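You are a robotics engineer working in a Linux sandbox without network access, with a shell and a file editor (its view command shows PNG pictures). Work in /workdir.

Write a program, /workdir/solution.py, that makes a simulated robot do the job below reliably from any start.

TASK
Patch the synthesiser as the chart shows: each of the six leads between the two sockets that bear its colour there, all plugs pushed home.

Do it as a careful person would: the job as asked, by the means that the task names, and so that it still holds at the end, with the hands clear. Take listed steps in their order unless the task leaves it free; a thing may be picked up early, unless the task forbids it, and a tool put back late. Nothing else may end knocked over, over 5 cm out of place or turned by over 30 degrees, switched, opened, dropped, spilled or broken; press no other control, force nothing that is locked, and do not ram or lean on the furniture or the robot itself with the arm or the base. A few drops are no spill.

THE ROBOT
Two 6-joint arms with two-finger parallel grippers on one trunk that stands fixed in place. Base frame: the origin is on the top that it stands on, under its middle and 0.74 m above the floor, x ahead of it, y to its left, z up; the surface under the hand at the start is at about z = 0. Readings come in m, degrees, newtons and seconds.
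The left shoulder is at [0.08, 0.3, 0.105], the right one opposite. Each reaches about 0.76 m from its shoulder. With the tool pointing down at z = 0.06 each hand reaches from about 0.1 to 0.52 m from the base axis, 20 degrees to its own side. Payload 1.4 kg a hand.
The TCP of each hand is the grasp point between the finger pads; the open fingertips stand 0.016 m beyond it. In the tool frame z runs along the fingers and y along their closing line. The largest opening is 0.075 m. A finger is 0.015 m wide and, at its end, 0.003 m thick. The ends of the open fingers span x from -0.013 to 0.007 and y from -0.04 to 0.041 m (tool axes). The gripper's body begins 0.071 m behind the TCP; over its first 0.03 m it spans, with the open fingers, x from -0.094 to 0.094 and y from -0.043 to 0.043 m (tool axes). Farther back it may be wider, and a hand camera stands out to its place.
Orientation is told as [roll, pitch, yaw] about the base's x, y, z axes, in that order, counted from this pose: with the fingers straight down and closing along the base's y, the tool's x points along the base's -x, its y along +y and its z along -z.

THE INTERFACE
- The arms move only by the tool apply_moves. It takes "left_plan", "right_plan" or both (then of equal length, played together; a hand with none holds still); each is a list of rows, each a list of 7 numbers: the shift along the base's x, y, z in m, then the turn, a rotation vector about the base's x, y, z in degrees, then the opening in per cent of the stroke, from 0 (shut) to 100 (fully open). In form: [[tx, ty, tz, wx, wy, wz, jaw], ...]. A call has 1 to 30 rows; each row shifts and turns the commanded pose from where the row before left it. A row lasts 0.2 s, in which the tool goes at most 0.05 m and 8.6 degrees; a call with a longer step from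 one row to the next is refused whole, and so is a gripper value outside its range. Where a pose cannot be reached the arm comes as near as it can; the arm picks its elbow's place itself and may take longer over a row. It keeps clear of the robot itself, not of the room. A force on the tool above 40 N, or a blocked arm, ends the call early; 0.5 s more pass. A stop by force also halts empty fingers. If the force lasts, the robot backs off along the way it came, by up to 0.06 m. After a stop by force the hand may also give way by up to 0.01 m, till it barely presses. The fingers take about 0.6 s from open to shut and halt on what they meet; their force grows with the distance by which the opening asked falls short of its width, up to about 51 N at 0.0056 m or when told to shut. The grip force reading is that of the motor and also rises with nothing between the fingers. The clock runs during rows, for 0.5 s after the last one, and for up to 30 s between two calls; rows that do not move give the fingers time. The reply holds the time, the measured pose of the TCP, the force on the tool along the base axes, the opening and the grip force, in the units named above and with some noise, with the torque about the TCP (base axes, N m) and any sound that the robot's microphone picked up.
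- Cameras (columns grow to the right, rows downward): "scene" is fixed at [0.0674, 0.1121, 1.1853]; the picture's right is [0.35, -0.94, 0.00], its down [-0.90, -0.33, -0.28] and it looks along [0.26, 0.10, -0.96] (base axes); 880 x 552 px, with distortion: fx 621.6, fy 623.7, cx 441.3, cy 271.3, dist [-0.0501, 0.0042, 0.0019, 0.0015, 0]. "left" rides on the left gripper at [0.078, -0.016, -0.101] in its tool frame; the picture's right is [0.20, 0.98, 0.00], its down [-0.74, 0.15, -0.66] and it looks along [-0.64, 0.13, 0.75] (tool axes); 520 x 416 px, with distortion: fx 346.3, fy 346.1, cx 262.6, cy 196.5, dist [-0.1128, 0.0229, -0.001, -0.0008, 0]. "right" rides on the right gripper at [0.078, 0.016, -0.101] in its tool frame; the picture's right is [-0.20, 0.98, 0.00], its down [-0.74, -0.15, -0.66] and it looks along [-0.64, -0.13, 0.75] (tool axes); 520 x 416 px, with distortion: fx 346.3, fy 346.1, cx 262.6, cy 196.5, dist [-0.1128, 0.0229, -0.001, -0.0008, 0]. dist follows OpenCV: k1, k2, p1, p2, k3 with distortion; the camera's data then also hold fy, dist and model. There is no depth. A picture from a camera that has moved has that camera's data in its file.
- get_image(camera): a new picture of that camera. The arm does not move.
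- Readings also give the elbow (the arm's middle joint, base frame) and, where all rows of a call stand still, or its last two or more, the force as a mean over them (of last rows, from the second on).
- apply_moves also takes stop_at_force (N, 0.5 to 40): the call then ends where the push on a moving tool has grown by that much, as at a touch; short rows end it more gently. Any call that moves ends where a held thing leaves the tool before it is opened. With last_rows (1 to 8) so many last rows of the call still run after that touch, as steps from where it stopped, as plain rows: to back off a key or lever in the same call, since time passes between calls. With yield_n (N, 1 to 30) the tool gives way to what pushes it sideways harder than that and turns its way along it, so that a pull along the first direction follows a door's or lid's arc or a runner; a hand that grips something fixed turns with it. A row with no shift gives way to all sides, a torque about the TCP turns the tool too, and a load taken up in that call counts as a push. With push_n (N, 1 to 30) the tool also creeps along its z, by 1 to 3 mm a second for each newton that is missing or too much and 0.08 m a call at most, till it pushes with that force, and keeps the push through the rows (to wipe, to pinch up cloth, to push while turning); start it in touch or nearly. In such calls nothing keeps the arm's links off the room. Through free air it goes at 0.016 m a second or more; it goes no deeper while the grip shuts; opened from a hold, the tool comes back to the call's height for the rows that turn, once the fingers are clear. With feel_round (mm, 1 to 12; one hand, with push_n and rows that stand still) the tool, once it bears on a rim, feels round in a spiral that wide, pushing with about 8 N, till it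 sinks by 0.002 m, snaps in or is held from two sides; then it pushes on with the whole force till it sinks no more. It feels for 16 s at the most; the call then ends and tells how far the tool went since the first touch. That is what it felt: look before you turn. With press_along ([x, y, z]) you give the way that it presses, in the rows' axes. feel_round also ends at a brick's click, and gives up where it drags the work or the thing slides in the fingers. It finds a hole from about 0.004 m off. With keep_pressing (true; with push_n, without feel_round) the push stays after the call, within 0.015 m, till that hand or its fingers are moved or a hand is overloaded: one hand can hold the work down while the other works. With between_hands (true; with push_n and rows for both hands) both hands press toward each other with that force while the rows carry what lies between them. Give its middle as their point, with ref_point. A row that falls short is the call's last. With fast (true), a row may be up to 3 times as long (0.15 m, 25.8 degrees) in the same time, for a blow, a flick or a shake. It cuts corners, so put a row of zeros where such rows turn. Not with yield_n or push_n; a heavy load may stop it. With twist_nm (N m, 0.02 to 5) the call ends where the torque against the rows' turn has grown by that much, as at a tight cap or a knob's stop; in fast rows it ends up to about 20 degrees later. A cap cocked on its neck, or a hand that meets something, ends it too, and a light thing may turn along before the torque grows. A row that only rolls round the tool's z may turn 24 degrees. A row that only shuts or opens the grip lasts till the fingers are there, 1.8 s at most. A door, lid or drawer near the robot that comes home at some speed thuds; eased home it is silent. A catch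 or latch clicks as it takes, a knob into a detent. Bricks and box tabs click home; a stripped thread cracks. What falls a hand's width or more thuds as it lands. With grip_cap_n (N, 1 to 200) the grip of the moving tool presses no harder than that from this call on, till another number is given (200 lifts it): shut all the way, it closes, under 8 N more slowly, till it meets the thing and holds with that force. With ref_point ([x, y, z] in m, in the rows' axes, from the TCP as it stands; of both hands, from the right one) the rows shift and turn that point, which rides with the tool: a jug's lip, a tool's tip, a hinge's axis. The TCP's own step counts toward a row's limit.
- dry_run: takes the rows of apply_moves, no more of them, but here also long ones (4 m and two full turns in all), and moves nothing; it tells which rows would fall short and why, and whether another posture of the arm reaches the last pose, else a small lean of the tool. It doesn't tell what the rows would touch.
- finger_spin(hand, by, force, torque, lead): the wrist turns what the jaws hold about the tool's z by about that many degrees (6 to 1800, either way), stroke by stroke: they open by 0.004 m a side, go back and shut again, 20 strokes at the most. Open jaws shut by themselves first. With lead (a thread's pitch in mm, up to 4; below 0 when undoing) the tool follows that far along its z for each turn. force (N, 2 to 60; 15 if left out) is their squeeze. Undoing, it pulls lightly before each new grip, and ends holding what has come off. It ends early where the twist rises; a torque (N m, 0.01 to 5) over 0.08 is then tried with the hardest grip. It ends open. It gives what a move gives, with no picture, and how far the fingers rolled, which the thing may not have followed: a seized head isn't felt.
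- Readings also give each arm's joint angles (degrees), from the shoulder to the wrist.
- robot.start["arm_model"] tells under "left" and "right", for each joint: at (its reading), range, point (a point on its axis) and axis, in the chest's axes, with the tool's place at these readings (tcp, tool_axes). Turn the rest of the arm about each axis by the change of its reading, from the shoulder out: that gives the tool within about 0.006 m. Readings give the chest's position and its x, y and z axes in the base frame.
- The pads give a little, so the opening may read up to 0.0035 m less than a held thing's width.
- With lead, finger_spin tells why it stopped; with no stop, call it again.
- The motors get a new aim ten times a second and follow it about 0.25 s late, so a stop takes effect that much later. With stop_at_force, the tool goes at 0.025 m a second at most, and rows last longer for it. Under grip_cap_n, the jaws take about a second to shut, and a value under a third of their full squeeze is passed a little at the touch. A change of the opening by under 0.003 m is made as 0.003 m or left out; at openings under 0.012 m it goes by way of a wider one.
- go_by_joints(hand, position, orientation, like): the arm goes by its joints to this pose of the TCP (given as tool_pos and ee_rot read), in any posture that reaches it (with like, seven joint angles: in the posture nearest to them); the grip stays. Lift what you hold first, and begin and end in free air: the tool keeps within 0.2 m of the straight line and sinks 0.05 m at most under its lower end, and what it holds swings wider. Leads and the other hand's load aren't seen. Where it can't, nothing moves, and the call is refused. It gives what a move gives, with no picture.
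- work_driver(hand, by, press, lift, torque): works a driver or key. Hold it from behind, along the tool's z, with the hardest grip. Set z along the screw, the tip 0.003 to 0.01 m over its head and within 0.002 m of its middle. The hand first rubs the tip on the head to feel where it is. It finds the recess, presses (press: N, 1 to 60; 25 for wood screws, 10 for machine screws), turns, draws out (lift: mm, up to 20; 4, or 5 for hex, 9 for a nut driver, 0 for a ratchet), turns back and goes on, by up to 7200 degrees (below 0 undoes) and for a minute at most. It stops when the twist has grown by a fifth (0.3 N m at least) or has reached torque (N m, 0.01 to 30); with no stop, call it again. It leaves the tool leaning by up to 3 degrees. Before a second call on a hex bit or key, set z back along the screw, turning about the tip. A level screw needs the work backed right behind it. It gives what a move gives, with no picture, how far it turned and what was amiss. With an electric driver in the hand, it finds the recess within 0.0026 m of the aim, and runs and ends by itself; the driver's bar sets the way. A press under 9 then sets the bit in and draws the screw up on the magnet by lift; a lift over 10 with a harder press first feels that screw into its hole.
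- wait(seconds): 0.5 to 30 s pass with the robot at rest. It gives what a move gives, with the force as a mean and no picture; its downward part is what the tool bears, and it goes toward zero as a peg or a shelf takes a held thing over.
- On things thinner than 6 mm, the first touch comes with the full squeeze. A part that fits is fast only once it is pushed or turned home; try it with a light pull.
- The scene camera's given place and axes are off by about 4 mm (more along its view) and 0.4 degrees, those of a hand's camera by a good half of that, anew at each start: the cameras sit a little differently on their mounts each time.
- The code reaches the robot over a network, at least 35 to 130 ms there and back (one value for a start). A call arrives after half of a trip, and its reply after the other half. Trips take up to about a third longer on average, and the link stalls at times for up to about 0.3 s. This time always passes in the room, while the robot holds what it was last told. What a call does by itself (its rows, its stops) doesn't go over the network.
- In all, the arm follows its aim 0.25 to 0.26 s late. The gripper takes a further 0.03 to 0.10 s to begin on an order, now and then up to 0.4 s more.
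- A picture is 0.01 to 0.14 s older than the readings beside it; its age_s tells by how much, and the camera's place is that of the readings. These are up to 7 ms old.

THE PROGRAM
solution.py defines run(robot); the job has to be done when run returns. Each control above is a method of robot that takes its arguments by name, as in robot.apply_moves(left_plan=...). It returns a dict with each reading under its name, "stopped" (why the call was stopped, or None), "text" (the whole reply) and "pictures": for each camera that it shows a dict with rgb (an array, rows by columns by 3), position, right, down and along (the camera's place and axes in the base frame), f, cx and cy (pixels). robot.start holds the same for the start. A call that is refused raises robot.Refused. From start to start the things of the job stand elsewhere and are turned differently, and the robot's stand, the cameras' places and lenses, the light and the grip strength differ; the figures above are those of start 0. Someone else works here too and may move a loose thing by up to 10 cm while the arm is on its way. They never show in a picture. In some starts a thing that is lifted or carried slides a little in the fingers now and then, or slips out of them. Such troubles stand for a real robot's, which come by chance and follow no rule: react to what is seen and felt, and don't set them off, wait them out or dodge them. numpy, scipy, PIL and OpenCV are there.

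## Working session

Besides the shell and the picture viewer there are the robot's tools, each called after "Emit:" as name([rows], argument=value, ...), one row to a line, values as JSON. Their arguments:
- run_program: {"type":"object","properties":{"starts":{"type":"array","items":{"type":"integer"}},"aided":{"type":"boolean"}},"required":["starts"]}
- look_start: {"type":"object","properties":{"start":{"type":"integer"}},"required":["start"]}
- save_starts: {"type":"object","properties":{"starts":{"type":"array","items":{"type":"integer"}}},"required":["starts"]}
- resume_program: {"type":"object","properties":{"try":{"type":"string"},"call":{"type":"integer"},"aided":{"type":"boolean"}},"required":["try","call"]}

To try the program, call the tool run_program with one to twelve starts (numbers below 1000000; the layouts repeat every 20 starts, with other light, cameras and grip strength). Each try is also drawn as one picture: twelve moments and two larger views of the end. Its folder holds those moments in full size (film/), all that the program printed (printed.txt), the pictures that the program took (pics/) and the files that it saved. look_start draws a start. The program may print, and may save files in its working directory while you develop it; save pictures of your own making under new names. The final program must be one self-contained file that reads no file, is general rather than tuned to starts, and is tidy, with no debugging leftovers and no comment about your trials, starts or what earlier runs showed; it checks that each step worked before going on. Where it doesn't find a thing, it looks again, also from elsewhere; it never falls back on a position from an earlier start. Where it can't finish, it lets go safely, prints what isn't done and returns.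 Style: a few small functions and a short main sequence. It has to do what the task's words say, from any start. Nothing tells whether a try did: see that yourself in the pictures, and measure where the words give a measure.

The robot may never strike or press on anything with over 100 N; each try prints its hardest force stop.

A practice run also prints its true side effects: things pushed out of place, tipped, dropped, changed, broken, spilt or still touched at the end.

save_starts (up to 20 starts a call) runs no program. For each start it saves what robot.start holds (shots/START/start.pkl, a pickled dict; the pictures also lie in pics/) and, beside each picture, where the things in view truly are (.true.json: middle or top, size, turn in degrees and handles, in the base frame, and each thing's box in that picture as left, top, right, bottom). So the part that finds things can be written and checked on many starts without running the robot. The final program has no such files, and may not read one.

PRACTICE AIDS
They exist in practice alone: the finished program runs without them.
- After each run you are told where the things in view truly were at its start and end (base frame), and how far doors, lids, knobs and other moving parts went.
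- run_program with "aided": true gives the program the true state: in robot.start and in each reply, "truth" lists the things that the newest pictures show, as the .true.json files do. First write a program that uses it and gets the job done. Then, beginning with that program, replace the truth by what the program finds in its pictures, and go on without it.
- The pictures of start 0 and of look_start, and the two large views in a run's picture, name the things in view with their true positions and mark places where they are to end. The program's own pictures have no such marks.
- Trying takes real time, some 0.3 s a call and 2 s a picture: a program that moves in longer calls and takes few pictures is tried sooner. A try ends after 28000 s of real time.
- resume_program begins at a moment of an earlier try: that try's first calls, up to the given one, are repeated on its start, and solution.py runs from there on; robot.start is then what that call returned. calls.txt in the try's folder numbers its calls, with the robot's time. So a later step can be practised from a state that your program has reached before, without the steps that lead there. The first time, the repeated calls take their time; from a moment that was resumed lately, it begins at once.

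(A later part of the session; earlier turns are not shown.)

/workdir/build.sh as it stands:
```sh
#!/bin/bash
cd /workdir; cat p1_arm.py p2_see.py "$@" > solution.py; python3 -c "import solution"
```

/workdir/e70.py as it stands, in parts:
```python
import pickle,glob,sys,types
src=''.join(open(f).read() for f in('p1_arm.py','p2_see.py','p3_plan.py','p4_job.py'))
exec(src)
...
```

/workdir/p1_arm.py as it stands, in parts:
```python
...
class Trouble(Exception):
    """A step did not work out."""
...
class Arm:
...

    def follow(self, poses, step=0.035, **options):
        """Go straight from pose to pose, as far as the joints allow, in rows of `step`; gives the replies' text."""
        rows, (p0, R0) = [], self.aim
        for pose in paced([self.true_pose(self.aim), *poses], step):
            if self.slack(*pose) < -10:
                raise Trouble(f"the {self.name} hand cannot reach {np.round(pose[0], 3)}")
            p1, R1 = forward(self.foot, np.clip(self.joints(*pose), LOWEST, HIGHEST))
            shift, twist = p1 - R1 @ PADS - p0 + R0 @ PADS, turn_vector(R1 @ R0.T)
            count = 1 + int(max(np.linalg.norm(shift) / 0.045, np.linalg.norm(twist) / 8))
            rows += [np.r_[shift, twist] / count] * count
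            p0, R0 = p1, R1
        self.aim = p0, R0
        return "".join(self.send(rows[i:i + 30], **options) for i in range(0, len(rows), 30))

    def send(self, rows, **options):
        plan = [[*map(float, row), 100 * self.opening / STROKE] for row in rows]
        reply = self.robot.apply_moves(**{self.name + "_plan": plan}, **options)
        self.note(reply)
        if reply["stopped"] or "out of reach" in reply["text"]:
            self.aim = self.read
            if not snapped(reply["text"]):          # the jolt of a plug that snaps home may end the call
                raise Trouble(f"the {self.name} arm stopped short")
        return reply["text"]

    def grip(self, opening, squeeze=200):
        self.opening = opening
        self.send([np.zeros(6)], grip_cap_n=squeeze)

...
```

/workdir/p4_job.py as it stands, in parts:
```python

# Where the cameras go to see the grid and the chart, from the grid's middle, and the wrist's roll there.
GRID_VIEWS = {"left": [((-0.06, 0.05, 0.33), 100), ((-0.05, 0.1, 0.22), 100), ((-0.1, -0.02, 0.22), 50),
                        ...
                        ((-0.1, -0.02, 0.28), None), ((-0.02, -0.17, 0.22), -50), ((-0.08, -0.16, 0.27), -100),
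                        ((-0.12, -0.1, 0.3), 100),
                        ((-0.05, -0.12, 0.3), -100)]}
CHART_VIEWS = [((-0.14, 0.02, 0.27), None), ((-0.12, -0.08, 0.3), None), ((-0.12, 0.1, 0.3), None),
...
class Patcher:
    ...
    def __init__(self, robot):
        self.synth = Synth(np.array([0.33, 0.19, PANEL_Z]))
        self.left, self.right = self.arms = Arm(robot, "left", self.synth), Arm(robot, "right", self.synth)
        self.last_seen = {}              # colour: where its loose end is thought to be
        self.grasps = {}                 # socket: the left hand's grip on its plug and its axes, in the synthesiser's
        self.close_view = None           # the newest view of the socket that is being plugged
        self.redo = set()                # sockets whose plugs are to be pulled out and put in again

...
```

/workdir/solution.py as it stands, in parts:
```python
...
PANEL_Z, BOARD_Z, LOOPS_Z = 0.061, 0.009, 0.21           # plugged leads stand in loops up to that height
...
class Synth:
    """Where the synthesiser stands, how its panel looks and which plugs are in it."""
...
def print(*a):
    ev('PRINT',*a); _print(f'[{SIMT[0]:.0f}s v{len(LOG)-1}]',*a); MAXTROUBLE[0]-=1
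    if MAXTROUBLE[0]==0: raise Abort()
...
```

View /workdir/tmp/s.png

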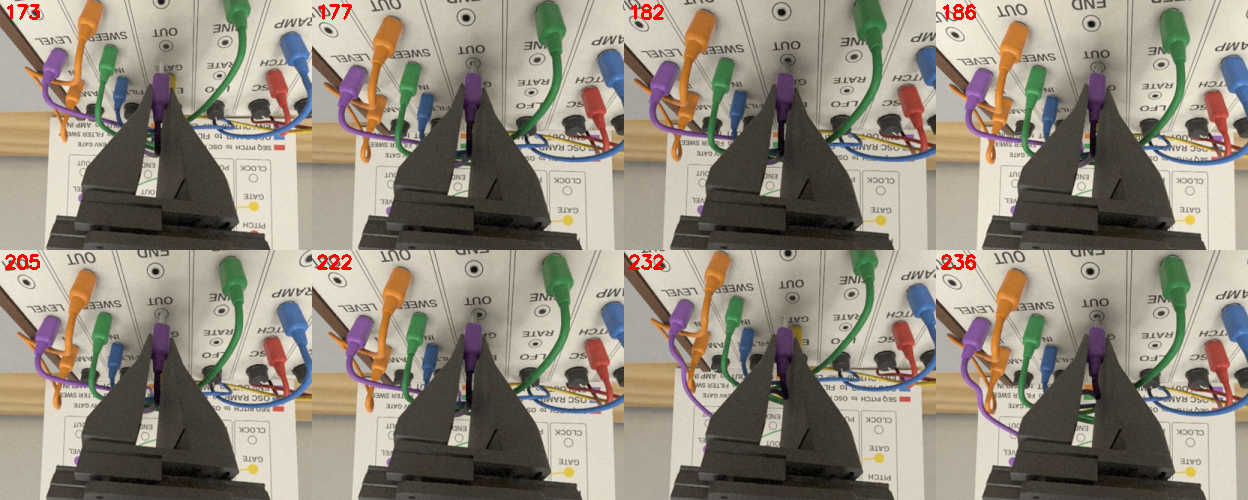

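```bash
cd /workdir && sed -n '20,58p;128,253p;330,556p;580,600p' p2_see.py
```

```text
def blur(image, sigma):
    return cv2.GaussianBlur(image, (0, 0), sigma)


def ramp(x):
    return np.clip(0.5 + 0.5 * x, 0, 1)


def peaks(score, least, spacing):
    """Rows and columns of the local maxima."""
    return np.argwhere((score > least) & (score == cv2.dilate(score, np.ones((spacing, spacing)))))


def refined(score, row, column):
    """The place (column, row) of a maximum to a fraction of a pixel."""
    lines = score[row, column - 1:column + 2], score[row - 1:row + 2, column]
    return [at + (a - c) / (2 * (a - 2 * b + c) - 1e-9) for at, (a, b, c) in zip((column, row), lines)]


def crisp(rgb):
    """The picture with its grain smoothed and its blurred edges made steps again."""
    smooth, window = blur(rgb, 0.8), np.ones((5, 5))
    low, high = cv2.erode(smooth, window), cv2.dilate(smooth, window)
    share = ((smooth - low).sum(2) / ((high - low).sum(2) + 1e-3))[..., None]
    edge = (high - low).min(2, keepdims=True) > 20
    return np.where(edge, np.where(share < 0.5, low, high), smooth)


def tint(rgb):
    """Hue and saturation of white-balanced colours as complex numbers; shade leaves them alike."""
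    r, g, b = np.moveaxis(rgb, -1, 0)
    return (r - g + 1j * (r + g - 2 * b) / 3 ** 0.5) / (r + g + b + 3)


def hue_gap(a, b):
    return np.abs(np.angle(a * np.conj(b), deg=True))



def socket_place(column, row):
    return np.array([((ROWS - 1) / 2 - row) * ROW_PITCH, ((COLUMNS - 1) / 2 - column) * COLUMN_PITCH, 0])


def socket_marks(view, around):
    """Points at panel height where the picture shows a dark hole in a ring."""
    radius = np.hypot(*np.mgrid[-15:16, -15:16]) * MAP_PIXEL
    pattern = -0.9 / (1 + np.exp((radius - 0.0026) / 0.0003)) - 0.45 * np.exp(-((radius - 0.0055) / 0.0006) ** 2)
    corner, size = around - [0.17, 0.3, 0], (680, 1200)
    grey = view.flat(view.rgb.mean(2), corner, X * MAP_PIXEL, Y * MAP_PIXEL, size)
    score = cv2.matchTemplate(grey, pattern.astype(np.float32), cv2.TM_CCOEFF_NORMED)
    marks = [corner + np.r_[np.add(refined(score, row, column), 15), 0] * MAP_PIXEL
             for row, column in peaks(score[1:-1, 1:-1], 0.6, 15) + 1
             if grey[row:row + 31, column:column + 31].std() > 4]
    return np.array([mark for mark in marks if view.shows(mark)]).reshape(-1, 3)


def lattice(marks):
    """The largest set of marks that are neighbours as sockets are: {mark's index: (column, row)}."""
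    best, pitch = {}, np.array([ROW_PITCH, COLUMN_PITCH])
    for seed in range(len(marks)):
        cells, queue = {seed: (0, 0)}, [seed]
        for i in queue:
            for across, down in ((1, 0), (-1, 0), (0, 1), (0, -1)):
                misses = np.linalg.norm((marks - marks[i])[:, :2] / pitch + [down, across], axis=1)
                j, cell = misses.argmin(), (cells[i][0] + across, cells[i][1] + down)
                if misses[j] < 0.3 and j not in cells and cell not in cells.values():
                    cells[j] = cell
                    queue.append(j)
        best = max(best, cells, key=len)
    return best


def sight_grid(view, origin, leeway):
    """The camera's pose in the synthesiser's axes from the socket grid, and whether all its rows and columns show.

    The grid is expected within about `leeway` of `origin`. None if too little of it is found."""
    marks = socket_marks(view, origin)
    found = lattice(marks)
    if len(found) < 8:
        return None
    cells = np.array(list(found.values()))
    cells -= cells.min(0)
    spare = np.array([COLUMNS, ROWS]) - 1 - cells.max(0)
    if spare.min() < 0 or spare[1] > 1:
        return None
    points, pixels = np.array([socket_place(*cell) for cell in cells]), view.pixels(marks[list(found)])
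    guess = cv2.Rodrigues(view.axes.T)[0], (view.axes.T @ (origin - view.place)).reshape(3, 1)
    _, spin, offset = cv2.solvePnP(points, pixels, view.K, None, *guess, True)
    if np.std(cv2.projectPoints(points, spin, offset, view.K, None)[0][:, 0] - pixels) > 0.25:
        return None
    axes = cv2.Rodrigues(spin)[0].T
    place = -axes @ offset.ravel()

    def doubt(shift):
        """Sockets that would be in sight but were not found, and the way from the arm's own belief."""
        unfound = np.array([socket_place(*cell) - shift for cell in SOCKETS]) - place
        return (view.shows(unfound @ axes @ view.axes.T + view.place).sum()
                + (distance(origin + place + shift, view.place) / leeway) ** 2)

    shifts = [socket_place(*cell) - socket_place(0, 0) for cell in np.ndindex(*spare + 1)]
    return place + min(shifts, key=doubt), axes, not spare.any()


class Synth:
    """Where the synthesiser stands, how its panel looks and which plugs are in it."""

    def __init__(self, origin):
        self.origin, self.axes = origin, np.eye(3)
        self.sightings = []              # (view, the camera's pose in the synthesiser's axes)
        self.colours = []
        self.plugged = {}                # socket: colour

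    def point(self, local):
        return self.origin + local @ self.axes.T

    def local(self, points):
        return (points - self.origin) @ self.axes

    def socket(self, socket):
        return self.point(socket_place(*socket))

    def outside(self, points, box):
        """How far points lie outside a rectangle on the table; below zero inside it."""
        xy = self.local(points)[..., :2]
        return np.maximum(box[0] - xy, xy - box[1]).max(-1)

    def ground(self, points):
        """The height of what lies under these points."""
        return np.where(self.outside(points, CASE) < 0, PANEL_Z, BOARD_Z * (self.outside(points, BOARD) < 0))

    def intrusion(self, points):
        """How far these points of a moving hand would have to rise to be well off the ground and the loops."""
        heights = [self.ground(points) + 0.08]
        for socket in self.plugged:
            aside = np.linalg.norm((points - self.socket(socket))[..., :2], axis=-1)
            heights.append(np.interp(aside, (0.1, 0.17), (LOOPS_Z, 0.08)))
        return np.maximum(0, np.max(heights, axis=0) - points[..., 2])

    def calibrate(self, arms):
        """Fit the synthesiser's pose and the arms' errors to all sightings of the grid."""
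        usual = np.tile([1, 0.7, 0.7, 3, 1.5, 4, 0.2, 0.2, 0.2, 0.0015, 0.0015, 0.002, 0.03, 0.03, 0.01], len(arms))
        usual, ahead = np.r_[1, 1, 0.3, 1, 30, usual], 0.135 * Z

        def adopt(x):
            x = x * usual
            self.origin, self.axes = np.r_[x[:2], PANEL_Z], turn(x[2:5])
            for arm, errors in zip(arms, x[5:].reshape(len(arms), -1)):
                arm.errors = errors

        def misfit(x):
            adopt(x)
            misses = [x] + [(arm.true_pose(arm.first)[0] - arm.first[0]) / 0.005 for arm in arms]
            for view, (place, axes) in self.sightings:
                p, R = view.arm.camera_pose(*view.arm.true_pose(view.read))
                misses += [(self.point(place + axes @ ahead) - p - R @ ahead) / 0.0007,
                           turn_vector(self.axes @ axes @ R.T) / 0.2]
            return np.concatenate(misses)

        start = np.concatenate([self.origin[:2], turn_vector(self.axes)] + [arm.errors for arm in arms])
        adopt(least_squares(misfit, start / usual, loss="soft_l1", f_scale=3, max_nfev=8).x)
        for view, (place, axes) in self.sightings:
            view.place, view.axes = self.point(place), self.axes @ axes


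def chart_tints(view, synth):
    """{socket: its tint on the chart}, for the sockets that this view shows clearly."""
    pixel, size = 0.001, (560, 320)
    across, down = -synth.axes[:, 1] * pixel, -synth.axes @ CHART_UP * pixel
    corner = synth.point(CHART_FOOT + CHART_UP * CHART_MIDDLE) - across * size[0] / 2 - down * size[1] / 2
    image = blur(view.flat(view.rgb, corner, across, down, size), 1.5) / view.arm.white
    seen = cv2.erode(view.flat(view.open, corner, across, down, size), np.ones((7, 7))) > 0.99
    tints, grey = tint(image), image.mean(2)
    strong = blur(np.minimum(abs(tints), 0.3) * seen, 2)
    dark = seen * (0.7 - blur(grey, 3) / (cv2.morphologyEx(grey, cv2.MORPH_CLOSE, np.ones((31, 31))) + 1))
    grid = np.array([socket_place(*socket) for socket in SOCKETS])
    knobs = grid[::ROWS] * Y + KNOB_X * X
    layouts = np.array(list(itertools.product(np.arange(0.9, 1.11, 0.02), np.arange(-0.06, 0.07, 0.02),
                                              range(-100, 101, 2), range(-30, 31, 2))))

    def spots(points, layouts):
        """Rows and columns of the panel's points on a chart so scaled, turned and shifted."""
        scale, skew, right, lower = layouts.T[..., None]
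        at = -(points[:, 1] + 1j * points[:, 0]) * CHART_SCALE / pixel * (scale + 1j * skew) + right + 1j * lower
        return (at.imag + size[1] / 2).astype(int), (at.real + size[0] / 2).astype(int)

    best = layouts[(strong[spots(grid, layouts)].sum(1) + dark[spots(knobs, layouts)].sum(1)).argmax()]
    at, discs = spots(grid, best), dark[spots(knobs, best)]
    if discs.min() < -0.1 or (discs > 0).sum() < 4 or discs[0] <= 0 >= discs[-1] or (strong[at] > 0.15).sum() < 7:
        return {}
    return {socket: complex(value) for socket, value, clear in zip(SOCKETS, tints[at], seen[at]) if clear}


def pair_up(tints):
    """{colour: its two sockets}, or None unless the tints tell six leads."""
    marked, leads = {socket: value for socket, value in tints.items() if abs(value) > 0.15}, {}
    for value in marked.values():
        alike = [other for other in marked if hue_gap(marked[other], value) < 9]
        if len(alike) != 2:
            return None
        leads[(marked[alike[0]] + marked[alike[1]]) / 2] = alike
    return leads if len(leads) == 6 else None


def ring(place, half, radius):
    angles = np.radians(np.arange(15, 360, 30))
    circle = np.column_stack([np.cos(angles), np.sin(angles)])
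    return np.column_stack([np.sign(circle) * half + circle * radius, np.full(len(angles), place)])


PLUG_SHAPE = [np.concatenate([ring(*r) for r in part]) for part in PLUG_PARTS]


class Plug:
    """A plug's pose: the middle of its body, and axes with z toward the pin and y across a flat."""

    def __init__(self, middle, axis, flat=None):
        flat = np.cross(Z, axis) if flat is None else flat
        self.middle, self.axes = np.asarray(middle, float), frame(axis, np.cross(flat, axis))
        self.axis = self.axes[:, 2]
        self.tip = self.middle + PIN_TIP * self.axis

    def moved(self, shift, swing=0.0, dip=0.0):
        dip -= np.degrees(np.arcsin(self.axis[2]))
        return type(self)(self.middle + shift, heading(bearing(self.axis) + swing, dip))

    def carried(self, p, R):
        """This plug, given in tool axes, with the tool at this pose."""
        return Plug(p + R @ self.middle, R @ self.axis, R @ self.axes[:, 1])

    def shifted(self, by):
        return Plug(self.middle + by, self.axis, self.axes[:, 1])

    def angle(self):
        """The angle from the fingers to this plug, given in tool axes; above 0 toward the camera."""
        return np.degrees(np.arctan2(self.axis[0], self.axis[2]))

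    def parts(self):
        return [self.middle + part @ self.axes.T for part in PLUG_SHAPE]

    def depth(self, view, pixels):
        """How many pixels deep these pixels lie inside the plug's outline."""
        depths = []
        for part in self.parts():
            hull = cv2.convexHull(view.pixels(part).astype(np.float32))[:, 0]
            edges = np.roll(hull, -1, axis=0) - hull
            inward = edges[:, ::-1] * [-1, 1] / (np.linalg.norm(edges, axis=1, keepdims=True) + 1e-9)
            depths.append((inward @ pixels.T - (inward * hull).sum(1, keepdims=True)).min(0))
        return np.max(depths, axis=0)


class Pair(Plug):
    """Two plugs that lie side by side, too close for a finger to pass between them."""

    def parts(self):
        return [part + self.axes[:, 1] * aside for part in super().parts() for aside in (-PAIR_HALF, PAIR_HALF)]


class Patch:
    """The pixels of one view round a plug, to hold its outline against. Where fingers are, they weigh `hidden`."""

    def __init__(self, view, colour, colours, middle, size=0.036, hidden=0.0):
        self.view, self.scale = view, view.scale(middle)
        centre, radius = view.pixels(middle), size * self.scale
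        stride = 1 + int(radius / 60)
        low = np.clip(centre - radius, 0, view.size).astype(int)
        high = np.clip(centre + radius, 0, view.size).astype(int)
        rows, columns = np.mgrid[low[1]:high[1]:stride, low[0]:high[0]:stride].reshape(2, -1)
        mine = view.colour(colour)[rows, columns]
        others = cv2.dilate(sum(view.colour(other) for other in colours if other != colour), np.ones((3, 3)))
        weights = np.where(mine > 0.5, 1, (np.maximum(view.open, hidden) * (others < 0.5))[rows, columns])
        use = weights > 0
        self.pixels = np.column_stack([columns, rows])[use].astype(float)
        self.mine, self.weights = mine[use], weights[use]
        self.full_area = 0.28 * (radius / stride) ** 2

    def misfit(self, plug, softness=1.5):
        return (ramp(plug.depth(self.view, self.pixels) / softness) - self.mine) * self.weights / self.full_area ** 0.5

    def cost(self, plug, softness=1.5):
        return np.square(self.misfit(plug, softness)).sum()

    def match(self, plug):
        """1 where the colour fills the outline and ends there, 0 or less where it doesn't."""
        depth = plug.depth(self.view, self.pixels)
        inside, border = (depth > 0.5) & (self.weights == 1), (depth < -1) & (depth > -1 - 0.003 * self.scale)
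        if inside.sum() < 0.15 * self.full_area or not border.any():
            return 0.0
        return self.mine[inside].mean() - self.mine[border].mean()


def fit_plug(patches, plug_at, count, beliefs=lambda plug: []):
    """The plug, out of those that `plug_at` gives for `count` numbers near 0, that fits best."""
    def misfit(x, softness):
        plug = plug_at(x)
        return np.concatenate([x * 0.005, beliefs(plug)] + [patch.misfit(plug, softness) for patch in patches])

    x = np.zeros(count)
    for softness in (4, 1.5):
        x = least_squares(lambda y: misfit(y - 10, softness), x + 10, diff_step=0.01, max_nfev=10, ftol=1e-4).x - 10
    return plug_at(x)


def fit_loose_plug(views, colour, synth, guess):
    """A lying plug's pose from one or more views, and how well the worst of them bears it out."""
    patches = [Patch(view, colour, synth.colours, guess.middle) for view in views]

    def rests(plug):
        above = min(plug.tip[2] - 0.002, *np.concatenate(plug.parts())[:, 2]) - synth.ground(plug.middle)
        return [above * (3 if len(views) > 1 else 50),
                plug.axis[2] * (1 if plug.axis[2] > 0 else 0.02 if len(views) > 1 else 0.2)]

    starts = [type(guess)(guess.middle, heading(bearing(guess.axis), dip)) for dip in (3, 30)[:len(views)]]
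    fits = [fit_plug(patches, lambda x: start.moved(x[:3] * 0.002, 5 * x[3], 5 * x[4]), 5, rests) for start in starts]
    plug = min(fits, key=lambda fit: sum(patch.cost(fit) for patch in patches))
    return plug, min(patch.match(plug) for patch in patches)


def refit(view, colour, synth, guess, pivot, sure, stiffness):
    """A plug's pose put right by a close view.

    One view tells no distance, so the plug is shifted least along the line of sight and along `sure`.
    `stiffness` is how hard it is to turn about `pivot`, and how hard the other way."""
    patch = Patch(view, colour, synth.colours, guess.middle, 0.034, hidden=0.4)
    sight = unit(guess.middle - view.place)
    shifts = frame(sight + sure * np.sign(sure @ sight), view.axes[:, 0])[:, :2] * 0.002
    sideways = unit(np.cross(pivot, guess.axis))

    def varied(x):
        R = turn(5 * (pivot * x[2] + sideways * x[3]))
        return Plug(guess.middle + shifts @ x[:2], R @ guess.axis, R @ guess.axes[:, 1])

    def beliefs(plug):
        """It has not turned much, and fingers hide its back rather than its front."""
        turned = np.array([sideways, pivot]) @ (plug.axis - guess.axis)
        return np.r_[turned * stiffness, 6 * ((plug.middle - guess.middle) @ guess.axis + 0.03)]

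    def rough(x):
        plug = varied(x)
        return np.square(np.r_[patch.misfit(plug, 4), beliefs(plug), x * 0.02]).sum()

    start = min(map(np.array, itertools.product(range(-8, 9, 2), range(-8, 9, 2), range(-9, 10, 3), [0])), key=rough)
    plug = fit_plug([patch], lambda x: varied(start + x), 4, beliefs)
    return plug, patch.match(plug)


def thick_spots(view, colour, synth):
    """Points on the ground where this colour shows as broad as a plug or two, but for the sockets and the chart."""
    mask = (view.colour(colour) > 0.5).astype(np.uint8)
    thickness = blur(cv2.distanceTransform(mask, cv2.DIST_L2, cv2.DIST_MASK_PRECISE), 1.5)
    standing = [view.pixels(synth.socket(s) + Z * h) for s, c in synth.plugged.items() if c == colour
                for h in (0.005, 0.015, 0.025)]
    for row, column in sorted(peaks(thickness, 1.2, 7), key=lambda at: -thickness[tuple(at)])[:25]:
        pixel = np.array([column, row], float)
        for level in (PANEL_Z, BOARD_Z, 0):
            spot = view.at_height(pixel, level + PLUG_HALF)
            if synth.ground(spot) >= level:
                break
        size, (x, y, _) = view.scale(spot) * PLUG_HALF, synth.local(spot)
        possible = distance(spot, view.place) < 0.65 and y < LEFT_BOUND and (x < CHART_FOOT[0] or abs(y) > 0.32)
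        broad = 0.45 < thickness[row, column] / size < 2.6
        if possible and broad and all(distance(pixel, at) > 1.3 * size for at in standing):
            yield spot


def loose_plugs(view, colour, synth):
    """The plugs of this colour, single or as a pair, that lie in full sight and are in no socket."""
    found, ways = [], [heading(angle) for angle in range(0, 360, 20)]
    for spot in thick_spots(view, colour, synth):
        if any(plug.depth(view, view.pixels(spot[None]))[0] > -2 for plug in found):
            continue
        patch = Patch(view, colour, synth.colours, spot)
        guesses = [Plug(spot, way) for way in ways]
        guesses += [Pair(spot + np.cross(Z, way) * aside, way) for way in ways for aside in (-PAIR_HALF, 0, PAIR_HALF)]
        guesses.sort(key=patch.cost)
        if patch.match(guesses[0]) < 0.3:
            continue
        turned = next(guess for guess in guesses if guess.axis @ guesses[0].axis < -0.7)
        plug, match = min((fit_loose_plug([view], colour, synth, guess) for guess in (guesses[0], turned)),
                          key=lambda fit: patch.cost(fit[0]))
        if (match > 0.6 and view.shows(plug.middle + np.outer((-0.015, 0, 0.015), plug.axis)).all()
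                and all(distance(plug.middle, other.middle) > 0.009 for other in found)):
            found.append(plug)
    return found


def in_fingers(grip, width=0.0):
    """The plug in tool axes when it is gripped so; a wide opening means that the pads are on its edges."""
    angle, place = grip
    axis = turn(Y * angle) @ Z
    return Plug(-axis * place, axis, turn(axis * 45 * (width > 0.013)) @ Y)

def crossed(view, synth, socket):
    """Whether a lead shows so close by this socket that it might get caught under a plug there."""
    points = synth.socket(socket) + ring(0.002, 0, 0.006)
    columns, rows = view.pixels(points[view.shows(points)]).astype(int).T
    return any((view.colour(colour)[rows, columns] > 0.5).any() for colour in synth.colours)


def gap_under(view, synth, socket):
    """How far this socket's plug stands off the panel; infinite if the view does not show it there."""
    foot, up = synth.socket(socket), synth.axes[:, 2]
    patch = Patch(view, synth.plugged[socket], synth.colours, foot + up * BODY_HALF, 0.03)
    plugs = [(Plug(foot + up * (BODY_HALF + gap), -up, heading(roll)), gap)
             for gap in np.arange(-0.001, 0.012, 0.0005) for roll in (0, 30, 60)]
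    plug, gap = min(plugs, key=lambda fit: patch.cost(fit[0]))
    return gap if patch.match(plug) > 0.5 else np.inf
```

```bash
cd /workdir && python3 - <<'EOF'
def sub(f,a,b):
    s=open(f).read(); assert s.count(a)==1,(f,a,s.count(a)); open(f,'w').write(s.replace(a,b))
sub('p1_arm.py','''        reply = self.robot.apply_moves(**{self.name + "_plan": plan}, **options)
''','''        try:
            reply = self.robot.apply_moves(**{self.name + "_plan": plan}, **options)
        except self.robot.Refused as refusal:
            self.aim = self.read
            raise Trouble(f"a move of the {self.name} arm was refused") from refusal
''')
sub('p4_job.py','''        self.synth = Synth(np.array([0.33, 0.19, PANEL_Z]))
''','''        self.synth = Synth(FIRST_GLANCE)
''')
sub('p4_job.py','''# Where the cameras go to see the grid''','''FIRST_GLANCE = np.array([0.33, 0.19, PANEL_Z])          # the search for the sockets begins ahead of the left arm
# Where the cameras go to see the grid''')
sub('p4_job.py','''                        ((-0.12, -0.1, 0.3), 100),
                        ((-0.05, -0.12, 0.3), -100)]}''','''                        ((-0.12, -0.1, 0.3), 100), ((-0.05, -0.12, 0.3), -100)]}''')
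EOF
./build.sh p3_plan.py p4_job.py && wc -l solution.py && awk 'length>120' solution.py; grep -n "open(\|pickle\|truth\|import " solution.py; python3 - <<'EOF'
import ast,re
s=open('/workdir/solution.py').read(); t=ast.parse(s)
names=[n.name for n in ast.walk(t) if isinstance(n,(ast.FunctionDef,ast.ClassDef))]+[x.id for n in t.body if isinstance(n,ast.Assign) for tg in n.targets for x in ast.walk(tg) if isinstance(x,ast.Name)]
print('unused:',[n for n in names if len(re.findall(r'\b'+n+r'\b',s))<2])
print('squeeze' , s.count('squeeze'))
EOF
grep -n -B2 -A2 "^# The synthesiser, in\|^# Grips\|^FIRST_GLANCE" solution.py | cut -c1-80; grep -n "squeeze\|\.grip(" solution.py
```

```text
1638 solution.py
8:import itertools
9:from contextlib import suppress
11:import cv2
12:import numpy as np
13:from scipy.interpolate import interp1d
14:from scipy.optimize import least_squares
15:from scipy.spatial.transform import Rotation, Slerp
unused: ['run']
squeeze 3
267-
268-
269:# The synthesiser, in its own axes: from the middle of the socket grid, x aw
270-COLUMNS, ROWS, COLUMN_PITCH, ROW_PITCH = 6, 3, 0.046, 0.036
271-SOCKETS = list(itertools.product(range(COLUMNS), range(ROWS)))
--
863-
864-
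865:# Grips: the angle from the fingers to the plug, and the pads' place along t
866-BY_PIN = 122, 0.0225
867-UPRIGHT_GRIPS = [(angle, 0.001) for angle in (16, 22, 28, 34)]
--
1099-
1100-
1101:FIRST_GLANCE = np.array([0.33, 0.19, PANEL_Z])          # the search for th
1102-# Where the cameras go to see the grid and the chart, from the grid's middl
1103-GRID_VIEWS = {"left": [((-0.06, 0.05, 0.33), 100), ((-0.05, 0.1, 0.22), 100
207:    def grip(self, opening, squeeze=200):
209:        self.send([np.zeros(6)], grip_cap_n=squeeze)
878:TWISTING = [(0, twist) for twist in (15, -15, 30, -30, 30, -30, 0)]          # squeezes out a lead caught under it
1315:            arm.grip(0)
1320:            arm.grip(OPEN)
1325:        arm.grip(0.021)
1370:        arm.grip(0.03)
1538:        arm.grip(0)
```

```bash
cd /workdir && grep -n "options\|\.follow(" solution.py | cut -c1-150; python3 - <<'EOF'
def sub(f,a,b):
    s=open(f).read(); assert s.count(a)==1,(f,a,s.count(a)); open(f,'w').write(s.replace(a,b))
sub('p1_arm.py','''    def grip(self, opening, squeeze=200):
        self.opening = opening
        self.send([np.zeros(6)], grip_cap_n=squeeze)''','''    def grip(self, opening):
        self.opening = opening
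        self.send([np.zeros(6)], grip_cap_n=200)''')
sub('p1_arm.py',"def follow(self, poses, step=0.035, **options):","def follow(self, poses, step=0.035):")
sub('p1_arm.py',"self.send(rows[i:i + 30], **options)","self.send(rows[i:i + 30])")
EOF
./build.sh p3_plan.py p4_job.py && cp solution.py old10/final_a.py && diff <(cat old10/p1_arm.py old10/p2_see.py old10/p3_plan.py old10/p4_job.py) solution.py
```

```text
179:    def follow(self, poses, step=0.035, **options):
191:        return "".join(self.send(rows[i:i + 30], **options) for i in range(0, len(rows), 30))
193:    def send(self, rows, **options):
196:            reply = self.robot.apply_moves(**{self.name + "_plan": plan}, **options)
214:        return self.follow([(p + by, R)], step)
218:        self.follow([(self.true_pose()[0] + Z * by, self.true_pose(self.aim)[1])], 0.02)
223:        self.follow([(p, R)], step)
246:        self.follow(self.way(p, R, height))
1328:        arm.follow([arm.reachable(p + unit(Z * upward - R[:, 2]) * by * k, R) for k in (0.5, 1)], 0.02)
1463:                text = arm.follow([pose], 0.004)
179c179
<     def follow(self, poses, step=0.035, **options):
---
>     def follow(self, poses, step=0.035):
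191c191
<         return "".join(self.send(rows[i:i + 30], **options) for i in range(0, len(rows), 30))
---
>         return "".join(self.send(rows[i:i + 30]) for i in range(0, len(rows), 30))
195c195,199
<         reply = self.robot.apply_moves(**{self.name + "_plan": plan}, **options)
---
>         try:
>             reply = self.robot.apply_moves(**{self.name + "_plan": plan}, **options)
>         except self.robot.Refused as refusal:
>             self.aim = self.read
>             raise Trouble(f"a move of the {self.name} arm was refused") from refusal
203c207
<     def grip(self, opening, squeeze=200):
---
>     def grip(self, opening):
205c209
<         self.send([np.zeros(6)], grip_cap_n=squeeze)
---
>         self.send([np.zeros(6)], grip_cap_n=200)
1096a1101
> FIRST_GLANCE = np.array([0.33, 0.19, PANEL_Z])          # the search for the sockets begins ahead of the left arm
1103,1104c1108
<                         ((-0.12, -0.1, 0.3), 100),
<                         ((-0.05, -0.12, 0.3), -100)]}
---
>                         ((-0.12, -0.1, 0.3), 100), ((-0.05, -0.12, 0.3), -100)]}
1130c1134
<         self.synth = Synth(np.array([0.33, 0.19, PANEL_Z]))
---
>         self.synth = Synth(FIRST_GLANCE)
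```

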